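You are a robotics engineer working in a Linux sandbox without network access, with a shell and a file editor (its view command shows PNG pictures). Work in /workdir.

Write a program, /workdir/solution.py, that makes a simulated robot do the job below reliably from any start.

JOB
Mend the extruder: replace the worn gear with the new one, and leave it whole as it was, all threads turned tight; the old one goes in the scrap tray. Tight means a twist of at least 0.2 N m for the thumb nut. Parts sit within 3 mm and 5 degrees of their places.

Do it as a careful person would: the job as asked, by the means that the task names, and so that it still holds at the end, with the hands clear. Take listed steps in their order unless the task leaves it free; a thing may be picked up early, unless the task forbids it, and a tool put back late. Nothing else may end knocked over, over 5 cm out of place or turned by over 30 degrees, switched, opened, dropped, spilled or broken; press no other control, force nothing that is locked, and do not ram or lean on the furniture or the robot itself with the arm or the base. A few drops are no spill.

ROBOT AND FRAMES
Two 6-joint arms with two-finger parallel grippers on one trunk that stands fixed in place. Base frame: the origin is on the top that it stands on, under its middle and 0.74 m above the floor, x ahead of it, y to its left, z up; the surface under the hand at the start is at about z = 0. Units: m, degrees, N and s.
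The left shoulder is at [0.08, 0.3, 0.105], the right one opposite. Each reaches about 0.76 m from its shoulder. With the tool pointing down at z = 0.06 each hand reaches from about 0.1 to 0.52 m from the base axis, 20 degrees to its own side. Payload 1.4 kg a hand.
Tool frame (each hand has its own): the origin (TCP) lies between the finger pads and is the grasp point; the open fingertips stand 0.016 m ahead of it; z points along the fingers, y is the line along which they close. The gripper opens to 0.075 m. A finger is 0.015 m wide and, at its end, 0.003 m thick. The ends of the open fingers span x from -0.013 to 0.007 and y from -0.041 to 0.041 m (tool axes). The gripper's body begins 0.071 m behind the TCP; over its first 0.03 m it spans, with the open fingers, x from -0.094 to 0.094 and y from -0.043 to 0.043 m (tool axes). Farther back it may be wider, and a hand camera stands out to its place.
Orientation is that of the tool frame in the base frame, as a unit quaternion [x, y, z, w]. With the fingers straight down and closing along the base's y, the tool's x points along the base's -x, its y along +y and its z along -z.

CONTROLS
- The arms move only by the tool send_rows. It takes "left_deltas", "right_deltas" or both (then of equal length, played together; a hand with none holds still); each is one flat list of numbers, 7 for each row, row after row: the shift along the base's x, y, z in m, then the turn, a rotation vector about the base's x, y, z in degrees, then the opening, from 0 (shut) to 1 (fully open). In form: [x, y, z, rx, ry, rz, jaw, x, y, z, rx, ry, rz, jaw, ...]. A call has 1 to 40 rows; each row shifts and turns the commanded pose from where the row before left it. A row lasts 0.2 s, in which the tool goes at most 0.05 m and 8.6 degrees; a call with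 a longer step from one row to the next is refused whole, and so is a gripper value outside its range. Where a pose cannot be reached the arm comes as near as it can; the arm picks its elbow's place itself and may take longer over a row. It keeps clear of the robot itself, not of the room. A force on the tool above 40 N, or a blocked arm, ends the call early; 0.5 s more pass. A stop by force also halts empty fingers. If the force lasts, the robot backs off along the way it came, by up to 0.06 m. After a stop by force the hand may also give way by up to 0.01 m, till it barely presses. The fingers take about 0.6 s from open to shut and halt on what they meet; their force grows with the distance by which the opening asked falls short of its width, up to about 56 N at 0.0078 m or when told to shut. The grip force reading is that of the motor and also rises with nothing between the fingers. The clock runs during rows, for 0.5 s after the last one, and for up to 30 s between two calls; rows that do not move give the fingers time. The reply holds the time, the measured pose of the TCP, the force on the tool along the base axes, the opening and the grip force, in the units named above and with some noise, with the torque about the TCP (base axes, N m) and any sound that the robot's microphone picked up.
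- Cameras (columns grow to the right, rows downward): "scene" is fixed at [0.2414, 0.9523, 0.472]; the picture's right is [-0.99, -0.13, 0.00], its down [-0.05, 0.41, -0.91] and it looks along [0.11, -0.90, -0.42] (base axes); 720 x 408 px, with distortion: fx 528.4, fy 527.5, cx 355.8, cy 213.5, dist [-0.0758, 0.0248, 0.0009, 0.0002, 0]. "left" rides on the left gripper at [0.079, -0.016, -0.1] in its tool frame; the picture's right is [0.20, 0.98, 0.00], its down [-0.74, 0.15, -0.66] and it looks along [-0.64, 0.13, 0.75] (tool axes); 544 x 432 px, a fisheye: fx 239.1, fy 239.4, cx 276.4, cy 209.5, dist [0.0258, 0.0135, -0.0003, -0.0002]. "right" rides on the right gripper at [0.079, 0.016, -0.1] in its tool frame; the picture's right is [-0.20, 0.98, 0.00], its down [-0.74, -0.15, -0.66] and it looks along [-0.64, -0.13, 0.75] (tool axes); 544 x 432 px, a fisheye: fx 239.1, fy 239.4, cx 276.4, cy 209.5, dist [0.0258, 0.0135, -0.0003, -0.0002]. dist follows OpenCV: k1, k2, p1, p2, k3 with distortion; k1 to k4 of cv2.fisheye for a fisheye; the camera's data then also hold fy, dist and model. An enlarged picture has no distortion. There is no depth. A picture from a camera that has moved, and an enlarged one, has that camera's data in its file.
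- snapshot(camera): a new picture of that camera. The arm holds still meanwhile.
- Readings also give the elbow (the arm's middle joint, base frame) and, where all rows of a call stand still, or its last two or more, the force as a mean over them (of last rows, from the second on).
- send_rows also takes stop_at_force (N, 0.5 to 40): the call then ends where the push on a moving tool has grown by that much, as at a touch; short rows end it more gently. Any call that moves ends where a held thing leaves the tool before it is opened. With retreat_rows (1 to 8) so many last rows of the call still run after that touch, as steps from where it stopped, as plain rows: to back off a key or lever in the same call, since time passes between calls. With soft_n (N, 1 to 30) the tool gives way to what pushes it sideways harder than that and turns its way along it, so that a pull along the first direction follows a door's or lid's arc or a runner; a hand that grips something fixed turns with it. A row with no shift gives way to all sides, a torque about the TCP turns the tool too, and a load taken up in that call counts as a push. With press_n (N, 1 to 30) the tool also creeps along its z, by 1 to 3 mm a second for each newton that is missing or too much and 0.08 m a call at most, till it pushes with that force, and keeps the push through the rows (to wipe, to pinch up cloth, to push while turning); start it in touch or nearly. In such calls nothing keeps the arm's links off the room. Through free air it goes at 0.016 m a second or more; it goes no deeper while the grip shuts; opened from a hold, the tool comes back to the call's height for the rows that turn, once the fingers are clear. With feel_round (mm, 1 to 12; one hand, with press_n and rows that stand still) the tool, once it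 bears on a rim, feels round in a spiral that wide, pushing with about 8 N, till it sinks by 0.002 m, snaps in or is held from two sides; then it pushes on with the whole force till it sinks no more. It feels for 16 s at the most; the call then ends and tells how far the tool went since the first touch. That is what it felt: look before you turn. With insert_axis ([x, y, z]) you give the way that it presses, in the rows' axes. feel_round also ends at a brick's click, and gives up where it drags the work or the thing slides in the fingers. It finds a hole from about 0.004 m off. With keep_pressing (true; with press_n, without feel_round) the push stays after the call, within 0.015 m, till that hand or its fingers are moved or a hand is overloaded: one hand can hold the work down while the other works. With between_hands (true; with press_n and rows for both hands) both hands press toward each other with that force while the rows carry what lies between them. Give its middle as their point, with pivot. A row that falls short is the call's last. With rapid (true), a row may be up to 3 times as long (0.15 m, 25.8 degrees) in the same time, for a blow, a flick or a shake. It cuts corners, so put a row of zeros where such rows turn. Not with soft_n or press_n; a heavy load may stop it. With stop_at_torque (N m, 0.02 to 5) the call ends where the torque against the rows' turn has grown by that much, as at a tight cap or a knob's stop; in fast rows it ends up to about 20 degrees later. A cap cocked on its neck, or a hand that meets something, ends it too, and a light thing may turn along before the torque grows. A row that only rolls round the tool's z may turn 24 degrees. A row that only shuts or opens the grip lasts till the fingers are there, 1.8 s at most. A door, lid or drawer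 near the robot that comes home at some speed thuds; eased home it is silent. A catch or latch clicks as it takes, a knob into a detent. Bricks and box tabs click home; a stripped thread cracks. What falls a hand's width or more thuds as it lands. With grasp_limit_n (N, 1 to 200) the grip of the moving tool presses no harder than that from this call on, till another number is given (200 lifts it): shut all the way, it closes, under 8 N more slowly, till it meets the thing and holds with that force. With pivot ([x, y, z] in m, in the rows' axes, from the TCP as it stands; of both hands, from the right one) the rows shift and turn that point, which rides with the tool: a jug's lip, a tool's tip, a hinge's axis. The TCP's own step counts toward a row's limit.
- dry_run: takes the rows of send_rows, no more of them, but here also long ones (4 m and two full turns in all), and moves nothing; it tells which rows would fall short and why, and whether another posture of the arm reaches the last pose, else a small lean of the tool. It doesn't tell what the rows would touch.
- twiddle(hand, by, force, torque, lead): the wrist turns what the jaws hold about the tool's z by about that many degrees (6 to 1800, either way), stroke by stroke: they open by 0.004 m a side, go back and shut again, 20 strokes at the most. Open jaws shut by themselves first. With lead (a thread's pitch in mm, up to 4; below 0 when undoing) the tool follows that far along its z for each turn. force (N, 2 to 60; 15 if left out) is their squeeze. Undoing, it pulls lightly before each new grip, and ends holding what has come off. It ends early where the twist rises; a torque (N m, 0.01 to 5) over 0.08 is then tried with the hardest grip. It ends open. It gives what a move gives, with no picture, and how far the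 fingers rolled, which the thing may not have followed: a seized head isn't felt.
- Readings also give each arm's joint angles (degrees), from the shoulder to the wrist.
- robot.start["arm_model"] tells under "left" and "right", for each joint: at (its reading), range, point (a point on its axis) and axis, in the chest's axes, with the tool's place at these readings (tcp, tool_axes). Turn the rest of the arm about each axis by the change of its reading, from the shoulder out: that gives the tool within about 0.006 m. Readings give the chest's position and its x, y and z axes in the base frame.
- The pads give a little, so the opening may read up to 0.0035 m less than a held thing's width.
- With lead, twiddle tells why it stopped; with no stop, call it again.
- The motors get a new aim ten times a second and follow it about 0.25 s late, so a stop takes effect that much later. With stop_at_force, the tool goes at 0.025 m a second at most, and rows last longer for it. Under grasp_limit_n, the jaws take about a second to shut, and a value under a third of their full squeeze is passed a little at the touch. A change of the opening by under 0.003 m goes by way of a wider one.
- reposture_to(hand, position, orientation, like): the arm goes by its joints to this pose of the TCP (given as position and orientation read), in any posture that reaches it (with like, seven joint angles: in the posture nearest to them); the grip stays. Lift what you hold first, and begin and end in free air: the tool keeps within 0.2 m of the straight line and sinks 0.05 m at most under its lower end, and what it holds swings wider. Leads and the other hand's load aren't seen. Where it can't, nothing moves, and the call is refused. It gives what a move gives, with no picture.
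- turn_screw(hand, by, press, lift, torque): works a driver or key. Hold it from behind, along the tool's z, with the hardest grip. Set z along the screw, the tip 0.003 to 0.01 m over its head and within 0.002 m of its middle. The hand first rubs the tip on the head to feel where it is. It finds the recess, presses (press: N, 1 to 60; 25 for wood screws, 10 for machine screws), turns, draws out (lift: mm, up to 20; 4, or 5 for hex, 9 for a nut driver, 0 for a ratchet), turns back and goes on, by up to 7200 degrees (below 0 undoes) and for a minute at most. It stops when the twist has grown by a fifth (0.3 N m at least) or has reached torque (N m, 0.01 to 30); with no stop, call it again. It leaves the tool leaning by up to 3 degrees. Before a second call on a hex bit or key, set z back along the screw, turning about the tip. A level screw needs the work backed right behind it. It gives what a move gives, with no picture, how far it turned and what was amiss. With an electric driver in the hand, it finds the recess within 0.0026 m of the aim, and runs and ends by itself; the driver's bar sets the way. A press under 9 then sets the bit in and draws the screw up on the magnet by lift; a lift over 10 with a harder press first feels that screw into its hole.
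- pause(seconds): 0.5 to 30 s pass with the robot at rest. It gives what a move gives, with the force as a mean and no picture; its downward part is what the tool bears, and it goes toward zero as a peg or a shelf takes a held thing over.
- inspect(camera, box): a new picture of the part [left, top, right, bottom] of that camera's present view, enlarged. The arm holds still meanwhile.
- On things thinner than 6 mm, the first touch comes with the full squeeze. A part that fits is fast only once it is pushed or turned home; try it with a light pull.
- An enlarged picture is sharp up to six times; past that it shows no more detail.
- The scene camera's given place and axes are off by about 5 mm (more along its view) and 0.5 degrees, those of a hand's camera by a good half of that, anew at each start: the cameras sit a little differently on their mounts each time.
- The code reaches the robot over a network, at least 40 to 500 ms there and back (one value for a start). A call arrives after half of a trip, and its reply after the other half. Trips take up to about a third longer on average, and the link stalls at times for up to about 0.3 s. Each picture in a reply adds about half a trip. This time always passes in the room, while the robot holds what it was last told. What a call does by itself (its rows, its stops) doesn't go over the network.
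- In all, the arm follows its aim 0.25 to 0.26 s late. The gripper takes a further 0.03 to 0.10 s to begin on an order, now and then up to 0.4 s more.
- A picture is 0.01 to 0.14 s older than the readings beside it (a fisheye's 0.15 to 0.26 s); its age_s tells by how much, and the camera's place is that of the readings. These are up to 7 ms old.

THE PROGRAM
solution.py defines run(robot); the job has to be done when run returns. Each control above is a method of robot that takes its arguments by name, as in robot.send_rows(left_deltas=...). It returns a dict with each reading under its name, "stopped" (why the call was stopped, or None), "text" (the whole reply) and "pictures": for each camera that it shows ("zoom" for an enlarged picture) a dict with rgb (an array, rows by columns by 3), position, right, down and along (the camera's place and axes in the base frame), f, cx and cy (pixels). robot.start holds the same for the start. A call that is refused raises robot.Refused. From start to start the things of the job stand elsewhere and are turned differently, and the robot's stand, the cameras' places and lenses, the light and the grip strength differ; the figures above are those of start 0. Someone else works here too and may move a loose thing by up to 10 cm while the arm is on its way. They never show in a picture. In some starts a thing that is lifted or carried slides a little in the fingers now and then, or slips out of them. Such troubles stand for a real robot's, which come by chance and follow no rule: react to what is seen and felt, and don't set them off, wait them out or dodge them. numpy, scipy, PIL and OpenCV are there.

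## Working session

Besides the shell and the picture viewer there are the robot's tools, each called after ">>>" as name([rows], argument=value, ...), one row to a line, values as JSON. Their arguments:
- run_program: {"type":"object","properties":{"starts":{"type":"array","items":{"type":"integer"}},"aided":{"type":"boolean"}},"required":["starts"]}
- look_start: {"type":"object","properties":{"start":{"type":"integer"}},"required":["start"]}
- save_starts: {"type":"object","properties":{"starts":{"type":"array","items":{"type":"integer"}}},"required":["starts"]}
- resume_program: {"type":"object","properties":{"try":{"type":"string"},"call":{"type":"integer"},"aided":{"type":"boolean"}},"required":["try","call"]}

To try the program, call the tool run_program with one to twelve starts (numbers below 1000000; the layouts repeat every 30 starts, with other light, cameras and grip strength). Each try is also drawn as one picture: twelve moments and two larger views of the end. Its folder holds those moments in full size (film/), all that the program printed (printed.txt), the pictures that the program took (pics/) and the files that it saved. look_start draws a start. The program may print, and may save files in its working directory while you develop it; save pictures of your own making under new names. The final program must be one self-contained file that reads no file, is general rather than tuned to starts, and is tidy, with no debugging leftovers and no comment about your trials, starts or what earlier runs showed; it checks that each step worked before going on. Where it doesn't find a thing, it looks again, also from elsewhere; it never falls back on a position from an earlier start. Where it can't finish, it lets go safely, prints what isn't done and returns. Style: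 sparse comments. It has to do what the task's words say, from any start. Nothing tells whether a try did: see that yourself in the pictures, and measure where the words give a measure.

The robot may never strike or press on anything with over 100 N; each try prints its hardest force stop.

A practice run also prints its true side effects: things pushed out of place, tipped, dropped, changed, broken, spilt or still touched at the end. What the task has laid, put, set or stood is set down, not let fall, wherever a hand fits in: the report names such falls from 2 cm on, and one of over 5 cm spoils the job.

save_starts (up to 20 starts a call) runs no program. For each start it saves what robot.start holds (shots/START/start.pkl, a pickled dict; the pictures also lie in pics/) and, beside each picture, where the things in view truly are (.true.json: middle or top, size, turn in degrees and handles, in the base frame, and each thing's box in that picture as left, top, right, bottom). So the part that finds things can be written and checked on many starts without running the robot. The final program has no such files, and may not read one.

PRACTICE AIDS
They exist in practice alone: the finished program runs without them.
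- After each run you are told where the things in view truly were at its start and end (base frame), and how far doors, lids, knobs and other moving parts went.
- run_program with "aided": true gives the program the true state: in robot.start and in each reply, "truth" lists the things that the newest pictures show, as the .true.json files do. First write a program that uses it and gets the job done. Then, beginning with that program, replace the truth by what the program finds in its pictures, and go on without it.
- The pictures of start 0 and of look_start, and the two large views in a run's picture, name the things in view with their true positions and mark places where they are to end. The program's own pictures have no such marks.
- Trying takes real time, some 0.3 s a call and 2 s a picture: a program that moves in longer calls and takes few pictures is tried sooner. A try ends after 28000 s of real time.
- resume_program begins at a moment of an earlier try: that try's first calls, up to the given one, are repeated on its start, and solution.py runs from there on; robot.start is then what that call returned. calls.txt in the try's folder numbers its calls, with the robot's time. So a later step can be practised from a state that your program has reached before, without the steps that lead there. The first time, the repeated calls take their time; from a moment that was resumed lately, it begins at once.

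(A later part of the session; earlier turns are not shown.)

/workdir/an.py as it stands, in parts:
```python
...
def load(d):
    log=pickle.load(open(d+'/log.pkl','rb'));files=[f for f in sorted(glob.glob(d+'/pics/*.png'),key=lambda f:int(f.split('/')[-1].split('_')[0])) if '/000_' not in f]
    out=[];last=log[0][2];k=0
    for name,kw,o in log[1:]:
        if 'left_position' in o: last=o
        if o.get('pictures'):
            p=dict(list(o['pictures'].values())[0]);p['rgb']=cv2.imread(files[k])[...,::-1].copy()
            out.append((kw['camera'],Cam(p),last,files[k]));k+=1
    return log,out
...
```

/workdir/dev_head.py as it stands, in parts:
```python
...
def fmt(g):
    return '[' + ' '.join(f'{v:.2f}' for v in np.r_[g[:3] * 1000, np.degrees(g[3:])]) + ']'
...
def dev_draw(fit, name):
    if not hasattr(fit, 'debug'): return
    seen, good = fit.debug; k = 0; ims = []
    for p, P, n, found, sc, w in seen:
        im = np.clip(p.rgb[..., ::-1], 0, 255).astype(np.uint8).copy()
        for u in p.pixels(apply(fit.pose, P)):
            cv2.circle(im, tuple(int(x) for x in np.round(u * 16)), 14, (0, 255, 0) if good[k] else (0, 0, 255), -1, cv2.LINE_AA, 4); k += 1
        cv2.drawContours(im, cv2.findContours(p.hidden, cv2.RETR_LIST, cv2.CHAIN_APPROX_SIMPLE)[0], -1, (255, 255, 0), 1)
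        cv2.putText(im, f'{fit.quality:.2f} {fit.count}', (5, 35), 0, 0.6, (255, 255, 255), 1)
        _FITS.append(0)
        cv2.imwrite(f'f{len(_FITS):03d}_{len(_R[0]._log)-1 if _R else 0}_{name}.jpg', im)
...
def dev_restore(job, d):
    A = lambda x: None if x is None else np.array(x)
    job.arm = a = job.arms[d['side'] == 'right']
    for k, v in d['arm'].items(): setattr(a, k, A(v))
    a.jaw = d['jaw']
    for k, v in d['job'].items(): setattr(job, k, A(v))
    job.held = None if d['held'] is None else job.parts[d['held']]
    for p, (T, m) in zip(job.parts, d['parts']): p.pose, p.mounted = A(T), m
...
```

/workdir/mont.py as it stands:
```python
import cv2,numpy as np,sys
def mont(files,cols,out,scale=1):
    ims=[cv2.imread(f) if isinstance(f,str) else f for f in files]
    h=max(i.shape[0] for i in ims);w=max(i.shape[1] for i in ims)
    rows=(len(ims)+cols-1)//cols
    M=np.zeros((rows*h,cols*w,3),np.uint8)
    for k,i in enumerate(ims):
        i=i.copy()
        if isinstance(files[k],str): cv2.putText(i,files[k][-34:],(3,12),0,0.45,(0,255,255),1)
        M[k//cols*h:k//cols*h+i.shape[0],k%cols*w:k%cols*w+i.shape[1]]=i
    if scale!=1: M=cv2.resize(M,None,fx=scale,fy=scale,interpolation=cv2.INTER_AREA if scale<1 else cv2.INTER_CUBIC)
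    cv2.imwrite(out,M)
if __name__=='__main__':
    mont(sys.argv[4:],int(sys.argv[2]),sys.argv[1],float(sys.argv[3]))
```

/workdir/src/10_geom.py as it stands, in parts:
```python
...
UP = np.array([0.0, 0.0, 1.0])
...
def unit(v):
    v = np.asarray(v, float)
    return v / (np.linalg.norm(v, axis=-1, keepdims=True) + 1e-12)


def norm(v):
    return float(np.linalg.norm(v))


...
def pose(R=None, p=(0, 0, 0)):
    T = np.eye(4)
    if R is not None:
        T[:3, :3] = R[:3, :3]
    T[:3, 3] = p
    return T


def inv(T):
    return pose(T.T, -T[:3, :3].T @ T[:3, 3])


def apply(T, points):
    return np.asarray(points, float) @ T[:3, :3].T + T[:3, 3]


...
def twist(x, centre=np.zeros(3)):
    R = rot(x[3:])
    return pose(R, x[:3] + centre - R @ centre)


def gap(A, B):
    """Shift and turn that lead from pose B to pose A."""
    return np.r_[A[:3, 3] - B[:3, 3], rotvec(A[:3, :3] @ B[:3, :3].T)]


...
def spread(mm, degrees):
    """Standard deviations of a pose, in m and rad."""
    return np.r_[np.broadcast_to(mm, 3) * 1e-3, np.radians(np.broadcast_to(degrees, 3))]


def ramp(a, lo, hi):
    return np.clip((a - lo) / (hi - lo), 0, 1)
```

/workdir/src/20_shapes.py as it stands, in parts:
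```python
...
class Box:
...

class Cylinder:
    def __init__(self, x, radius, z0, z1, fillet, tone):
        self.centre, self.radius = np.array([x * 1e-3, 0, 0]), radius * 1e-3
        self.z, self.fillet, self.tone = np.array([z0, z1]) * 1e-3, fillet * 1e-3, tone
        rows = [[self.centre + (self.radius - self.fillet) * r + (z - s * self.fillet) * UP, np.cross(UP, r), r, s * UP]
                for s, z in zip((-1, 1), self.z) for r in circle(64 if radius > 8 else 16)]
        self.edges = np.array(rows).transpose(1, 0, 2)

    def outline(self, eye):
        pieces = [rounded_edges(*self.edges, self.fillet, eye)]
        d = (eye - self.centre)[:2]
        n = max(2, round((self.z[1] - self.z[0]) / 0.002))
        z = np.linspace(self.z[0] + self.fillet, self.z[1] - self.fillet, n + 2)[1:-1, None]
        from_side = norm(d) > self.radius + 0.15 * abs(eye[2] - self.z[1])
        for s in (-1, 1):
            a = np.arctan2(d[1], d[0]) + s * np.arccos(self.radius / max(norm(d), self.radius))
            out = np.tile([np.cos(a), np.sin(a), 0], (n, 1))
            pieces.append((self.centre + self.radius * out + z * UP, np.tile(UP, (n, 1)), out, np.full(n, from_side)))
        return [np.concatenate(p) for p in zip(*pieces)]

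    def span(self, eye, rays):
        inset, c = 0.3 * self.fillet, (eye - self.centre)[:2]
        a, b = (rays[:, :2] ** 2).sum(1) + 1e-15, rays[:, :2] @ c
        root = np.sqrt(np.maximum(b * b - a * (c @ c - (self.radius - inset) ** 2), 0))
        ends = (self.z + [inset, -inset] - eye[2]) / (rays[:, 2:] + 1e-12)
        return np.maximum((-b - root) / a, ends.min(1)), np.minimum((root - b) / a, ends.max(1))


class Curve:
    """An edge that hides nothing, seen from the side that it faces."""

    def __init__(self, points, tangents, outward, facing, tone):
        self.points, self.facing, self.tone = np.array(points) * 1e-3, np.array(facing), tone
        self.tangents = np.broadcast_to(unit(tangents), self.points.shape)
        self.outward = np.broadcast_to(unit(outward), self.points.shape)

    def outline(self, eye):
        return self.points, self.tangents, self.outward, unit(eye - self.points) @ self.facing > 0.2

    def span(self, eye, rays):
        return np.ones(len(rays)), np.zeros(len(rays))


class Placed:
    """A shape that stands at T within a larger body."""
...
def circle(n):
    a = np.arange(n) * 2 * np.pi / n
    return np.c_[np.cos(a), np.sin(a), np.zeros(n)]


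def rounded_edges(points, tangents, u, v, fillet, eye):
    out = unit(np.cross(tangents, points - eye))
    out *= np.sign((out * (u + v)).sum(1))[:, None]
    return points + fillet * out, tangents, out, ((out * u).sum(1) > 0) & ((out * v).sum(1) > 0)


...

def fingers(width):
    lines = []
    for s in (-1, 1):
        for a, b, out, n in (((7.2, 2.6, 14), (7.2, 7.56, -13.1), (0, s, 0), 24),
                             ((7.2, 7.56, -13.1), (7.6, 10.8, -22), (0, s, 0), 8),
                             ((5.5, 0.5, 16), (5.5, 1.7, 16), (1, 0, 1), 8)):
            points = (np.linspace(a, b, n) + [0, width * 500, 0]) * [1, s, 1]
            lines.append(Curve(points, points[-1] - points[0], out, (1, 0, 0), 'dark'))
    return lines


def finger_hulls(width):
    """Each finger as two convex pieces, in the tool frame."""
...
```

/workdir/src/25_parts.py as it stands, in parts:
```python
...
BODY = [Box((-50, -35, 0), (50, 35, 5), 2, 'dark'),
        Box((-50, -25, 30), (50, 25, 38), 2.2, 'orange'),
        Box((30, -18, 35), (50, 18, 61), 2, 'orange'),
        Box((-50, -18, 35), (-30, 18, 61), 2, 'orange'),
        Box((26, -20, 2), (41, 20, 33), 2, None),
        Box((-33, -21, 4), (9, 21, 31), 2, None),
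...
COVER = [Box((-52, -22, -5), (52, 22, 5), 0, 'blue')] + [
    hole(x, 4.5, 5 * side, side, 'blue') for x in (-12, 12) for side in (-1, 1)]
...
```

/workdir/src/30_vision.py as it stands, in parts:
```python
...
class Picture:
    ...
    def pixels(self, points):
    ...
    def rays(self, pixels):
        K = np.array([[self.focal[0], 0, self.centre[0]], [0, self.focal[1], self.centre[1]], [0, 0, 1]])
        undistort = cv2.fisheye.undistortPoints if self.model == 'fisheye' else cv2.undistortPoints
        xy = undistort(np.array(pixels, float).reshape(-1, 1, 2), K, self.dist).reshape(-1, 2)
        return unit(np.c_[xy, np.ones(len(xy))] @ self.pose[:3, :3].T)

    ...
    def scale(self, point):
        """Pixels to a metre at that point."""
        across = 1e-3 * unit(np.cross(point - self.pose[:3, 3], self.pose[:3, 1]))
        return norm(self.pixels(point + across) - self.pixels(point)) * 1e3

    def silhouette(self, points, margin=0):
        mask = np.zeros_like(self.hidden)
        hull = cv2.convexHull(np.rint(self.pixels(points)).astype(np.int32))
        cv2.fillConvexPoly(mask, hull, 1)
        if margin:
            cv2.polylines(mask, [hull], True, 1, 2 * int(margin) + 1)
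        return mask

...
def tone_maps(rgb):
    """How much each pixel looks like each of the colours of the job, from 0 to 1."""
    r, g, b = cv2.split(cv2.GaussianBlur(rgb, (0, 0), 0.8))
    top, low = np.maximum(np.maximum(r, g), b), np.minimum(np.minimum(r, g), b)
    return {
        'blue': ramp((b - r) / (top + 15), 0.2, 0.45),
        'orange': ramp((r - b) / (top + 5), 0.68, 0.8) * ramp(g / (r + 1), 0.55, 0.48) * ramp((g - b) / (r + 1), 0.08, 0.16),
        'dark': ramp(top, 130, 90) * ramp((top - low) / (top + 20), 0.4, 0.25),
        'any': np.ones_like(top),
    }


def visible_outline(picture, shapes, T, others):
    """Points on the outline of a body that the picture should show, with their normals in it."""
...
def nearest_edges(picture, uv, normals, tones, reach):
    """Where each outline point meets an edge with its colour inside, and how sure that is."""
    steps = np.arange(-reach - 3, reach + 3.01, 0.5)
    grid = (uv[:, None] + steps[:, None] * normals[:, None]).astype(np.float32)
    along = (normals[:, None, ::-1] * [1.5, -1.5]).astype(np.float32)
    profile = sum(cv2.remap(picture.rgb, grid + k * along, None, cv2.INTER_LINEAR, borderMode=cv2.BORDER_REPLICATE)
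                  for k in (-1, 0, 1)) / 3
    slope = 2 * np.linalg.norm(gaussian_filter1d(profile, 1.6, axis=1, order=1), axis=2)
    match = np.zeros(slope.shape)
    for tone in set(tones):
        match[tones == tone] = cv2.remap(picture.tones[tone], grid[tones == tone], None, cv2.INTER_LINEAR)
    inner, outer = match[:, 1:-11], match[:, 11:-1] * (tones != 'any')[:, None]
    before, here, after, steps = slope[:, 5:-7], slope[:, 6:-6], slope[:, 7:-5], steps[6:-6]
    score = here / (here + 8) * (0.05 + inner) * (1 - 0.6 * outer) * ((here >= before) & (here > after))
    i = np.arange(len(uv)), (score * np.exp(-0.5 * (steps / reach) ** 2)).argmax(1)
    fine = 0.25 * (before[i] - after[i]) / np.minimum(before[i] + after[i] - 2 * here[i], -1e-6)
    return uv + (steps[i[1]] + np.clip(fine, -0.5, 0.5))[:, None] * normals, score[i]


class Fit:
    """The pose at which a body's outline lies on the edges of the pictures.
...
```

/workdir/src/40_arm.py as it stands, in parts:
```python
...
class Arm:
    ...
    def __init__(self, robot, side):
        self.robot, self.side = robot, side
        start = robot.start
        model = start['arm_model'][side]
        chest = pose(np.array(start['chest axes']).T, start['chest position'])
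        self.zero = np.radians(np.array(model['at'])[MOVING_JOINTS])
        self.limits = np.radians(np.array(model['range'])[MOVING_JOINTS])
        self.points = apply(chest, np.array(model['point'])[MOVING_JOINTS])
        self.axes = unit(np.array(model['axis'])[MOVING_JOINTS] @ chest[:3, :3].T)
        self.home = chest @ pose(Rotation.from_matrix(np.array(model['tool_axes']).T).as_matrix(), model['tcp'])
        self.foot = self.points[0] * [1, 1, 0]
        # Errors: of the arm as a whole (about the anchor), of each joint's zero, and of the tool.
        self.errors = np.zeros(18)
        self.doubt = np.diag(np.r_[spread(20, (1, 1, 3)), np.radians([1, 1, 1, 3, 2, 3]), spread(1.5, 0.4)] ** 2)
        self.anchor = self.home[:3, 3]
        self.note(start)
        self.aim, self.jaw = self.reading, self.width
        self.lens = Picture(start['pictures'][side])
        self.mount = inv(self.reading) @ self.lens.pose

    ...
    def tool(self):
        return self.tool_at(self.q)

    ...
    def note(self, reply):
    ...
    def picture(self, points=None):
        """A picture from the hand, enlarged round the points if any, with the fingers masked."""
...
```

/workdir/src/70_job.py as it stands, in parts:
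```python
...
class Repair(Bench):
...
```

View /workdir/v/a.jpg

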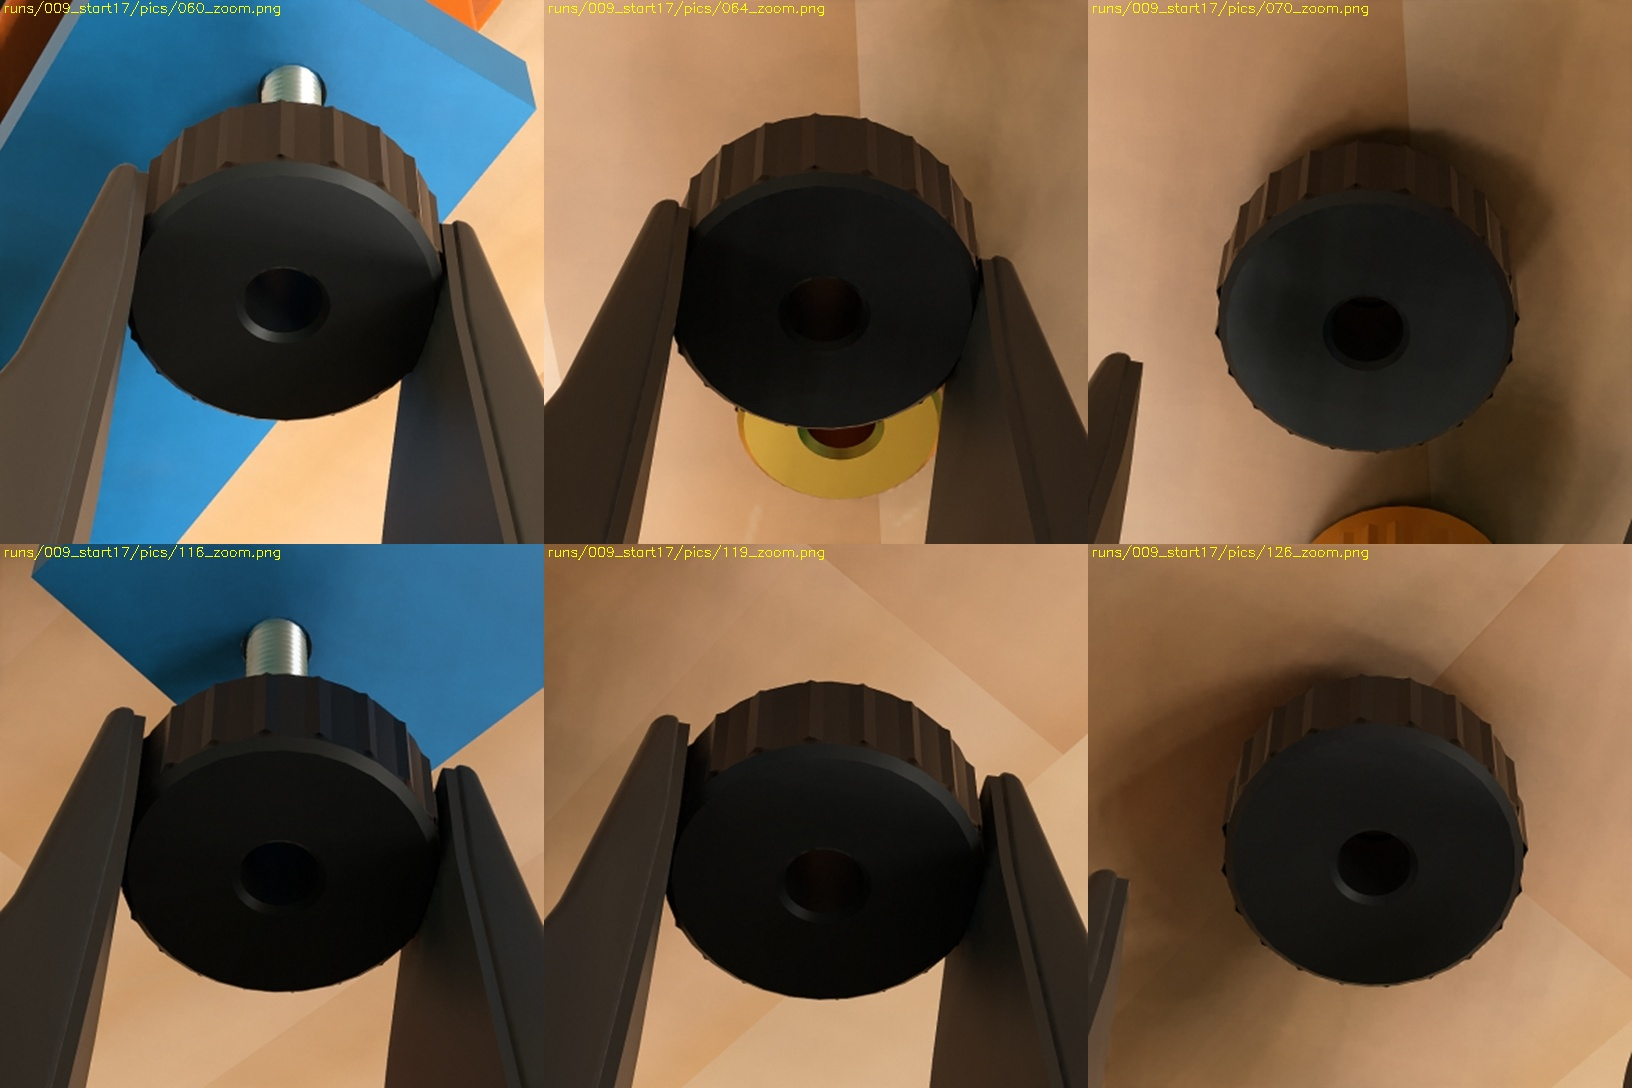

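View /workdir/v/b.jpg

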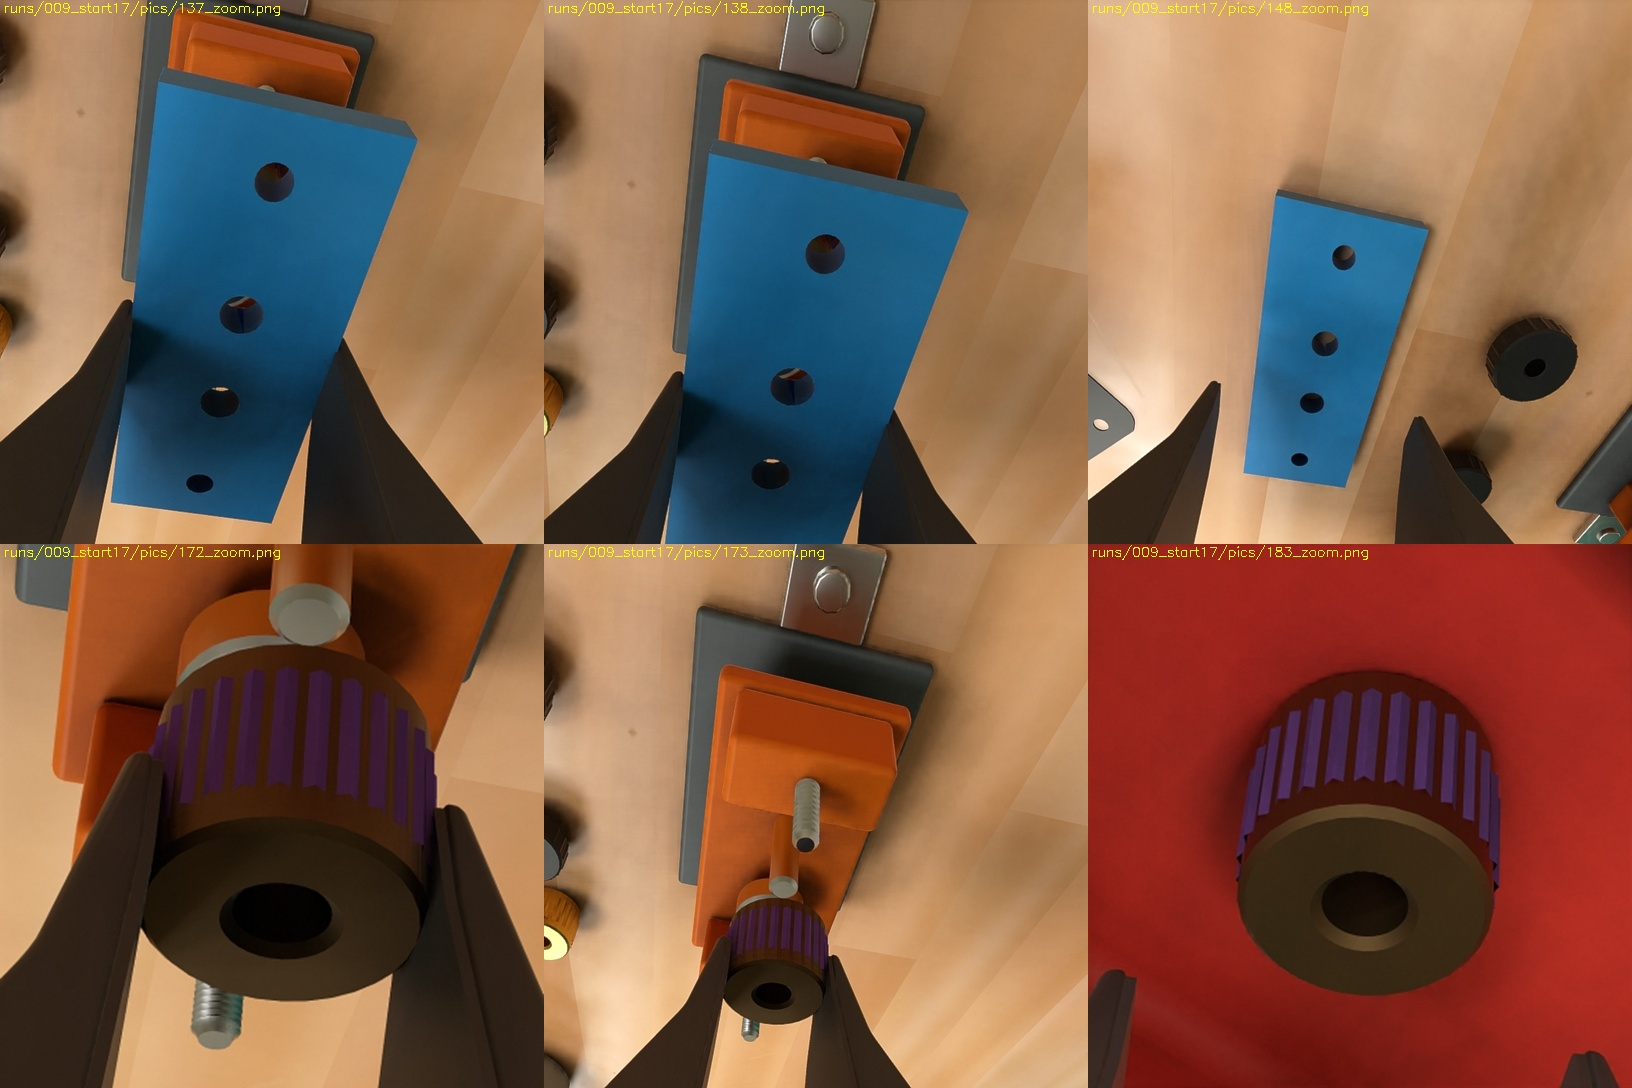

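```bash
cd /workdir && cat > off.py <<'EOF'
import os
os.environ['OMP_NUM_THREADS']=os.environ['OPENBLAS_NUM_THREADS']='1'
import glob,pickle,json,time,sys
for f in sorted(glob.glob('/workdir/src/*.py'))+['/workdir/dev_head.py']: exec(compile(open(f).read(),f,'exec'))
from mont import mont
np.set_printoptions(precision=2,suppress=True,linewidth=170)
def load(d):
    log=pickle.load(open(d+'/log.pkl','rb'));files=[f for f in sorted(glob.glob(d+'/pics/*.png'),key=lambda f:int(f.split('/')[-1].split('_')[0])) if '/000_' not in f]
    n=sum(1 for _,_,o in log[1:] if o.get('pictures'));files=files[-n:]
    out={};last=log[0][2];k=0
    for i,(name,kw,o) in enumerate(log):
        if i==0: continue
        if 'left_position' in o: last=o
        if o.get('pictures'):
            p=dict(list(o['pictures'].values())[0]);p['file']=files[k];p['camera']=kw['camera'];p['last']=last;p['call']=i
            out[int(files[k].split('/')[-1].split('_')[0])]=p;k+=1
    return log,out
def pic(p):
    return Picture({**p,'rgb':cv2.imread(p['file'])[...,::-1].copy()})
def mask(picture,tool,width):
    margin = 2 + 0.0007 * picture.scale(tool[:3, 3])
    for hull in finger_hulls(width): picture.hidden |= picture.silhouette(apply(tool, hull), margin)
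def overlay(fit,gamma=1,k=1):
    seen,good=fit.debug;i=0;ims=[]
    for p,P,n,found,sc,w in seen:
        im=(255*np.clip(p.rgb[...,::-1]/255,0,1)**gamma).astype(np.uint8).copy()
        im=cv2.resize(im,None,fx=k,fy=k,interpolation=cv2.INTER_CUBIC)
        for u in p.pixels(apply(fit.pose,P)):
            cv2.circle(im,tuple(int(x) for x in np.round(((u+.5)*k-.5)*16)),14,(0,255,0) if good[i] else (0,0,255),-1,cv2.LINE_AA,4);i+=1
        cv2.putText(im,f'{fit.quality:.2f} {fit.count}',(5,35),0,.6,(255,255,255),1);ims.append(im)
    return ims
def sheet(name,ims,cols=3,s=1):
    h=max(i.shape[0] for i in ims);w=max(i.shape[1] for i in ims);rows=-(-len(ims)//cols)
    o=np.zeros((rows*h,cols*w,3),np.uint8)
    for k,i in enumerate(ims):
        if i.ndim==2: i=np.dstack([i]*3)
        o[k//cols*h:k//cols*h+i.shape[0],k%cols*w:k%cols*w+i.shape[1]]=i
    cv2.imwrite('/workdir/v/'+name,cv2.resize(o,None,fx=s,fy=s,interpolation=cv2.INTER_AREA),[1,90])
EOF
cat > t7.py <<'EOF'
exec(open('off.py').read())
R='runs/009_start17';log,pics=load(R)
st=eval(open(R+'/state_open.txt').read())
class Rb: pass
r=Rb();r.start=pickle.load(open('shots/17/start.pkl','rb'))
j=Repair(r);dev_restore(j,st);arm=j.arm;E=j.extruder
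views={}
for k in (151,154,156,186,188,191,192,157,117):
    p=pics[k];P=pic(p)
    if p['camera']!='scene':
        arm.note(p['last']);P.pose=arm.tool@arm.mount;mask(P,arm.tool,arm.width)
    sh=BODY+([Placed(s,pose(p=(0,0,.066))) for s in COVER] if k==117 else [])
    f=Fit([P],sh,E,spread(10,3),.008);f=Fit([P],sh,E,spread(10,3),.002,start=f.pose)
    print(k,f.quality,f.count,fmt(gap(f.pose,E)))
    P.pose=inv(f.pose)@P.pose;views[k]=P
pickle.dump({k:v.pose for k,v in views.items()},open('views009.pkl','wb'))
def tri(obs):
    A=np.zeros((3,3));b=np.zeros(3)
    for k,uv in obs.items():
        d=views[k].rays([uv])[0];M=np.eye(3)-np.outer(d,d);A+=M;b+=M@views[k].pose[:3,3]
    X=np.linalg.solve(A,b);return X*1000,[np.round(views[k].pixels(X)-uv,1) for k,uv in obs.items()]
print('stud-',tri({151:(324,269),154:(923.5-544,427),156:(1417-1088,484)}))
print('stud+',tri({151:(183,471),154:(672-544,384.5),156:(1363.5-1088,220)}))
print('shaft',tri({151:(263.5,327),154:(840.5-544,378),156:(1403-1088,378)}))
print('idler',tri({151:(224,374),154:(765-544,347),156:(1387-1088,285)}))
ims=[]
for k in (70,60,183,172):
    im=cv2.imread(pics[k]['file']);ims.append(cv2.resize((255*(im/255.)**.5).astype(np.uint8),None,fx=1.5,fy=1.5,interpolation=cv2.INTER_CUBIC))
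sheet('a.jpg',ims,2)
EOF
python3 t7.py
```

```text
151 0.8458498023715415 214 [0.33 0.41 -0.61 -0.33 0.61 0.10]
154 0.7058823529411765 156 [0.17 0.03 0.08 -0.27 0.11 -0.07]
156 0.7633333333333333 229 [0.21 -0.04 0.04 0.12 -0.03 0.04]
186 0.7430830039525692 188 [0.52 0.43 -0.04 0.01 0.11 0.09]
188 0.7318181818181818 161 [-0.11 -0.08 -0.12 -0.16 -0.00 -0.19]
191 0.7333333333333333 220 [0.01 0.02 0.09 0.11 -0.05 0.07]
192 0.7708333333333334 185 [-4.84 1.08 -1.35 -0.04 0.21 -0.23]
157 0.7666666666666667 184 [-4.86 1.21 -1.31 -0.00 0.19 -0.12]
117 0.8898071625344353 323 [-4.88 1.25 -1.28 -0.03 0.15 -0.11]
stud- (array([-39.13,  -0.01,  81.73]), [array([-0.8, -2.6]), array([-1. ,  1.9]), array([-0.1, -0.8])])
stud+ (array([40.03, -0.14, 81.65]), [array([ 0.7, -0.2]), array([-0.3,  0.6]), array([ 1.3, -0.7])])
shaft (array([-11.32,  -0.05,  66.13]), [array([ 0.3, -1.1]), array([-1.2,  0.4]), array([0.4, 0.3])])
idler (array([13.97,  0.13, 57.97]), [array([0.9, 0.4]), array([0.5, 0.6]), array([ 1.5, -1.3])])
```

View /workdir/v/a.jpg

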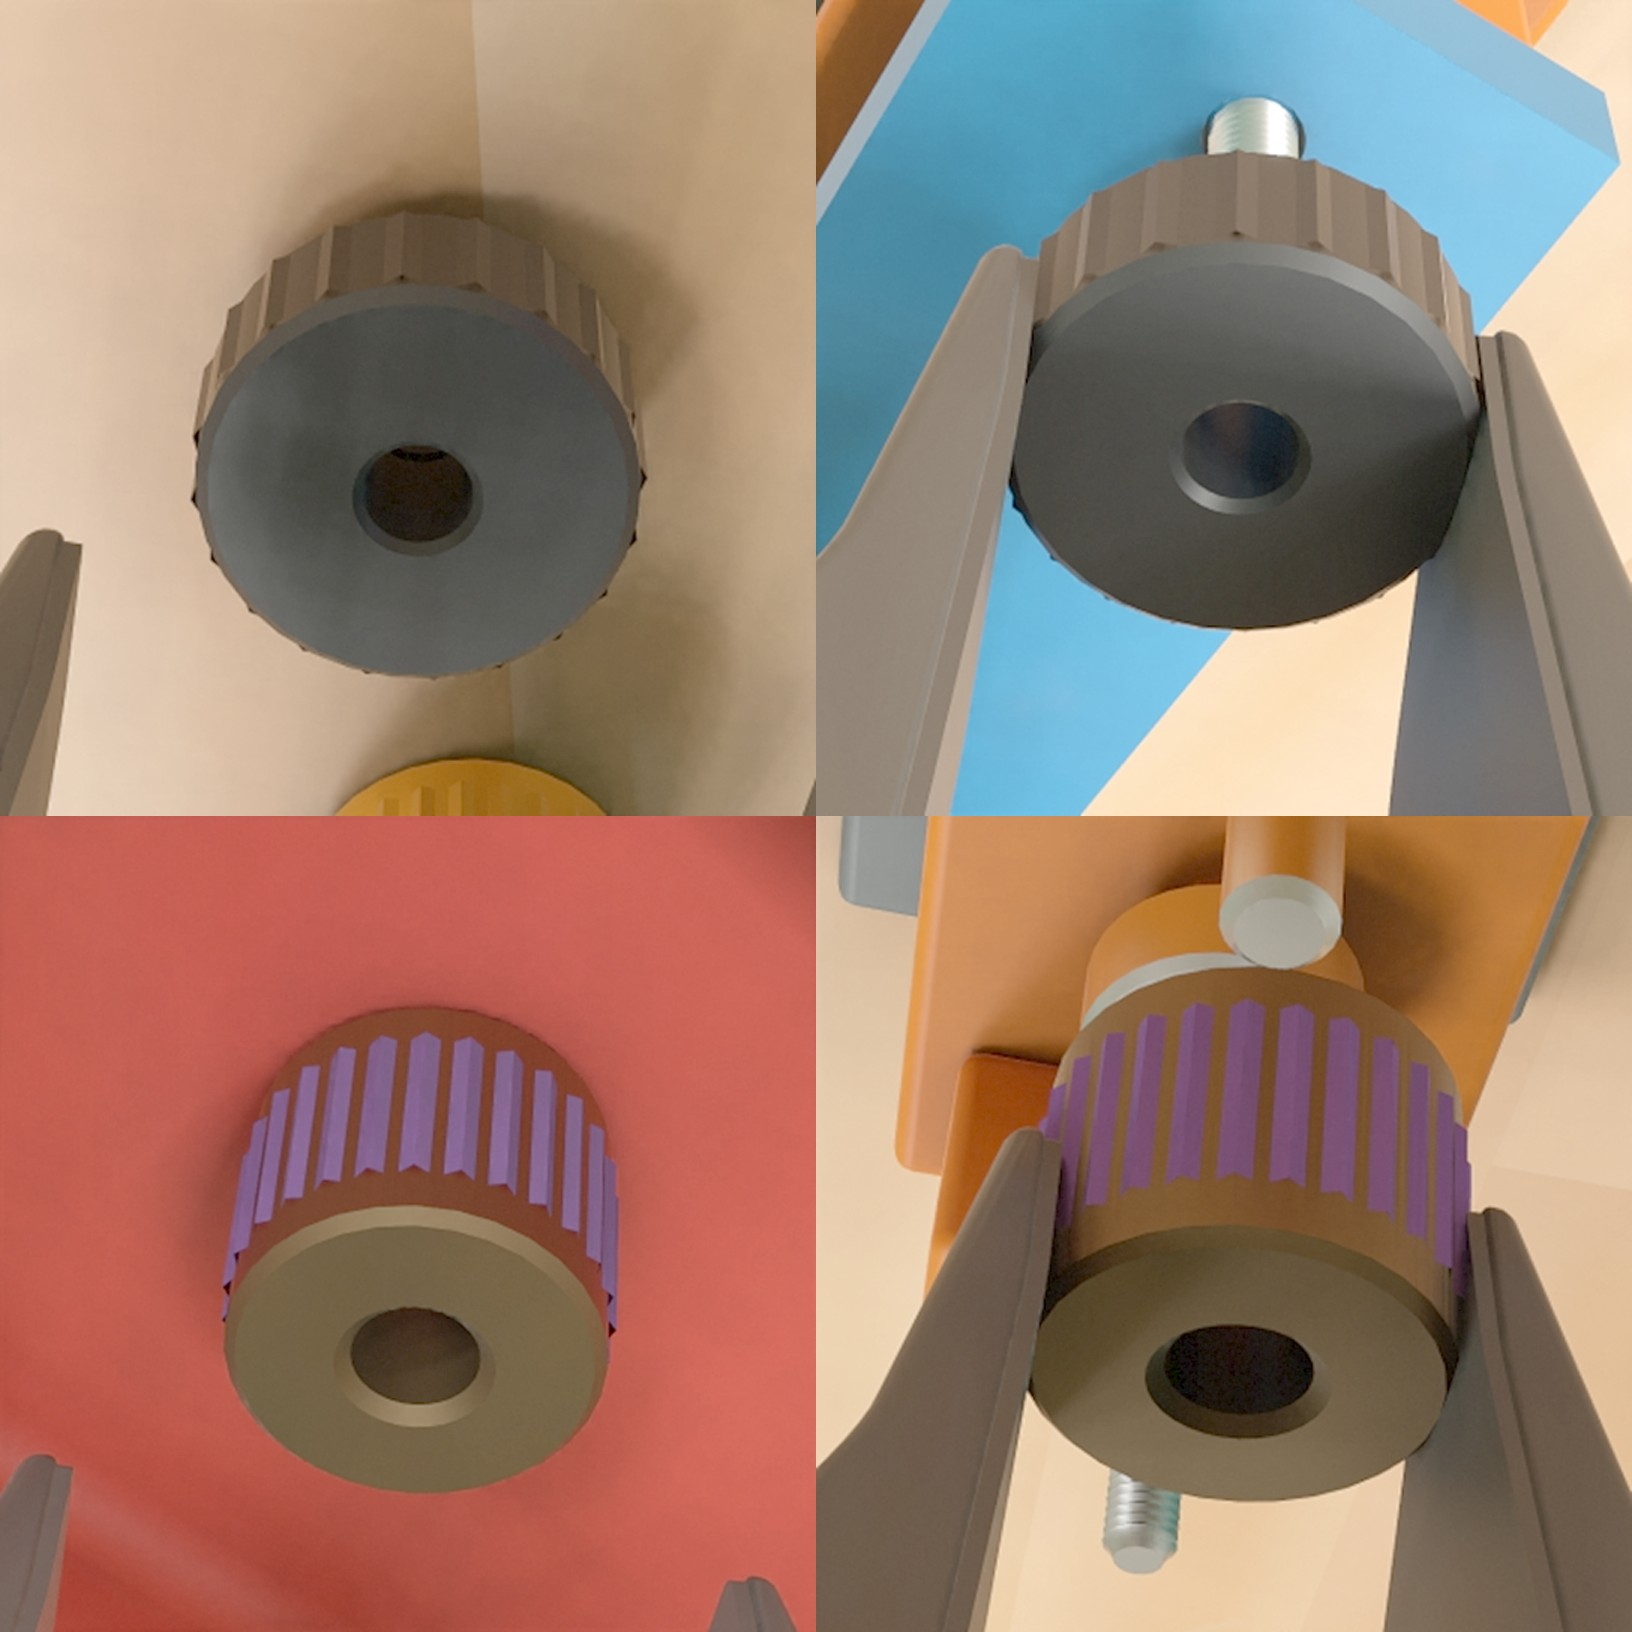

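```bash
cd /workdir && python3 - <<'EOF'
s=open('src/20_shapes.py').read()
a=s.index('class Cylinder:');b=s.index('class Curve:')
s=s[:a]+'''class Cylinder:
    def __init__(self, x, radius, z0, z1, chamfer, tone, ribs=0.0):
        self.centre, self.radius = np.array([x * 1e-3, 0, 0]), (radius + ribs) * 1e-3
        self.z, self.chamfer, self.tone = np.array([z0, z1]) * 1e-3, chamfer * 1e-3, tone
        rows = [[self.centre + 1e-3 * point, np.cross(UP, r), face, unit(r + s * UP)]
                for s, z in ((-1, z0), (1, z1)) for r in circle(64 if radius > 8 else 16)
                for point, face in ((radius * r + (z - s * chamfer) * UP, r), ((radius - chamfer) * r + z * UP, s * UP))]
        self.edges = np.array(rows).transpose(1, 0, 2)

    def outline(self, eye):
        pieces = [rounded_edges(*self.edges, 0, eye)]
        d = (eye - self.centre)[:2]
        n = max(2, round((self.z[1] - self.z[0]) / 0.002))
        z = np.linspace(self.z[0] + self.chamfer, self.z[1] - self.chamfer, n + 2)[1:-1, None]
        from_side = norm(d) > self.radius + 0.15 * abs(eye[2] - self.z[1])
        for s in (-1, 1):
            a = np.arctan2(d[1], d[0]) + s * np.arccos(self.radius / max(norm(d), self.radius))
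            out = np.tile([np.cos(a), np.sin(a), 0], (n, 1))
            pieces.append((self.centre + self.radius * out + z * UP, np.tile(UP, (n, 1)), out, np.full(n, from_side)))
        return [np.concatenate(p) for p in zip(*pieces)]

    def span(self, eye, rays):
        inset, c = 0.5 * self.chamfer, (eye - self.centre)[:2]
        a, b = (rays[:, :2] ** 2).sum(1) + 1e-15, rays[:, :2] @ c
        root = np.sqrt(np.maximum(b * b - a * (c @ c - (self.radius - inset) ** 2), 0))
        ends = (self.z + [inset, -inset] - eye[2]) / (rays[:, 2:] + 1e-12)
        return np.maximum((-b - root) / a, ends.min(1)), np.minimum((root - b) / a, ends.max(1))


'''+s[b:]
s=s.replace("unit(eye - self.points) @ self.facing > 0.2","(unit(eye - self.points) * self.facing).sum(1) > 0.2")
s=s.replace('''    return points + fillet * out, tangents, out, ((out * u).sum(1) > 0) & ((out * v).sum(1) > 0)''','''    return points + fillet * out, tangents, out, ((eye - points) * u).sum(1) * ((eye - points) * v).sum(1) < 0''')
s=s.replace('''def fingers(width):''','''def creases(x, radius, bore, z, side, chamfer, bore_chamfer):
    """The rings on the end of a chamfered, bored cylinder."""
    up, rim, hub = side * UP, circle(48), circle(20)
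    return [Curve([x, 0, z] + size * r - depth * up, np.cross(UP, r), r, unit(facing), 'crease')
            for r, size, depth, facing in ((rim, radius, chamfer, rim), (rim, radius - chamfer, 0, 2 * rim + up),
                                           (hub, bore + bore_chamfer, 0, up), (hub, bore, bore_chamfer, up - 2 * hub))]


def fingers(width):''')
open('src/20_shapes.py','w').write(s)
s=open('src/30_vision.py').read()
s=s.replace("        'any': np.ones_like(top),\n","        'black': ramp(top, 150, 90),\n        'any': np.ones_like(top),\n        'crease': np.full_like(top, 0.7),\n")
s=s.replace("(tones != 'any')[:, None]","~np.isin(tones, ('any', 'crease'))[:, None]")
s=s.replace("slope = 2 * np.linalg.norm(gaussian_filter1d(profile, 1.6, axis=1, order=1), axis=2)","slope = 45 * np.linalg.norm(gaussian_filter1d(np.sqrt(profile + 8), 1.6, axis=1, order=1), axis=2)")
open('src/30_vision.py','w').write(s)
EOF
cat >> off.py <<'EOF'
def bundle(items,model,par,free,widths=(6,4,3,3,3),w0=1.):
    """items: [picture, T, sigma]"""
    import builtins
    par=dict(par)
    for width in widths:
        H=np.eye(len(free))*w0;b=np.zeros(len(free));rs=[]
        for it in items:
            p,T,sig=it[:3];ex=it[3:]
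            S=model(par,*ex)
            P,uv,n,tones=visible_outline(p,S,T,());q,sc=nearest_edges(p,uv,n,tones,width)
            res=lambda T,P:((p.pixels(apply(T,P))-q)*n).sum(1)
            r=res(T,P);eye=apply(inv(T),p.pose[:3,3])
            allp=lambda S:np.concatenate([s.outline(eye)[0] for s in S if s.tone])
            A0=allp(S);idx=np.linalg.norm(P[:,None]-A0[None],axis=2).argmin(1)
            B=[]
            for k in free:
                for d in(.003,-.003):
                    A1=allp(model({**par,k:par[k]+d},*ex))
                    if len(A1)==len(A0): break
                B.append((res(T,A1[idx])-r)/d if len(A1)==len(A0) else r*0)
            B=np.stack(B,1);A=np.stack([(res(T@twist(e*1e-5),P)-r)/1e-5 for e in np.eye(6)],1)
            w=np.sqrt(sc/(1+(r/(width*.35))**2)**2)*(np.abs(B).max(1)<80)
            A=np.vstack([A*w[:,None],np.diag(1/sig)]);B=np.vstack([B*w[:,None],np.zeros((6,len(free)))]);wr=np.r_[w*r,np.zeros(6)]
            G=np.linalg.lstsq(A,np.c_[B,wr],rcond=None)[0];Bp=B-A@G[:,:-1]
            H+=Bp.T@Bp;b+=Bp.T@wr;rs.append(r[sc>.3]);it.append(G)
        d=-np.linalg.solve(H,b)
        for it in items:
            G=it.pop();it[1]=it[1]@twist(-G@np.r_[d,1])
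        for k,x in zip(free,d): par[k]+=x
    print(np.median(np.abs(np.concatenate(rs))),{k:round(float(par[k]),2) for k in free})
    return par
def show(p,S,T,gamma=1,k=1):
    f=Fit([p],S,T,spread(.0001,.0001),.0001);return overlay(f,gamma,k)[0]
EOF
cat > t8.py <<'EOF'
exec(open('off.py').read())
R='runs/009_start17';log,pics=load(R)
V=pickle.load(open('views009.pkl','rb'))
st=eval(open(R+'/state_open.txt').read());mount=np.array(st['arm']['mount'])
PAR=dict(dx=50,dy=25,dz0=30,dz1=38,dr=2.2,px0=30,px1=50,py=18,pz=61,pr=2,bx=50,by=35,bz=5,br=2,sr=3,sz=82,sc=1,hx=-12,hr=4,hz=66,hc=1,ix=14,ir=11,iz0=44,iz1=53,ipz=58,pz0=38)
def model(p,gear):
    g=type('o',(),p)
    S=[Box((-g.bx,-g.by,0),(g.bx,g.by,g.bz),g.br,'dark'),Box((-g.dx,-g.dy,g.dz0),(g.dx,g.dy,g.dz1),g.dr,'orange'),
       Box((g.px0,-g.py,35),(g.px1,g.py,g.pz),g.pr,'orange'),Box((-g.px1,-g.py,35),(-g.px0,g.py,g.pz),g.pr,'orange')]+BODY[4:]
    S+=[Cylinder(x,g.sr,59,g.sz,g.sc,'any') for x in(-40,40)]+[Cylinder(g.hx,g.hr,36,g.hz,g.hc,'any'),Cylinder(g.ix,g.ir,g.iz0,g.iz1,.8,'any')]
    if gear: S+=[Cylinder(-12,12,38,59,1,None,.5)]
    return S
items=[]
for k in (151,154,156,186,188,191,192,157):
    P=pic(pics[k]);P.pose=V[k]
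    if pics[k]['camera']!='scene': mask(P,P.pose@inv(mount),.075)
    items.append([P,np.eye(4),spread(10,5),k<160])
par=bundle(items,model,PAR,[k for k in PAR if k!='pz0'],(7,6,5,4,3,3,3))
sheet('a.jpg',[show(it[0],model(par,it[3]),it[1],1,1.4)[:760,:760] if i<3 else show(it[0],model(par,it[3]),it[1],1,2)[150:,350:1110] for i,it in enumerate([items[0],items[4],items[5],items[6]])],2)
EOF
python3 t8.py
```

```text
0.15340981632320705 {'dx': 49.99, 'dy': 25.03, 'dz0': 29.87, 'dz1': 37.72, 'dr': 1.97, 'px0': 31.05, 'px1': 48.96, 'py': 19.96, 'pz': 60.79, 'pr': 1.96, 'bx': 49.82, 'by': 34.85, 'bz': 4.74, 'br': 1.52, 'sr': 3.04, 'sz': 82.38, 'sc': 2.32, 'hx': -11.99, 'hr': 3.99, 'hz': 65.8, 'hc': 0.97, 'ix': 14.02, 'ir': 11.04, 'iz0': 44.02, 'iz1': 52.79, 'ipz': 58.0}
```

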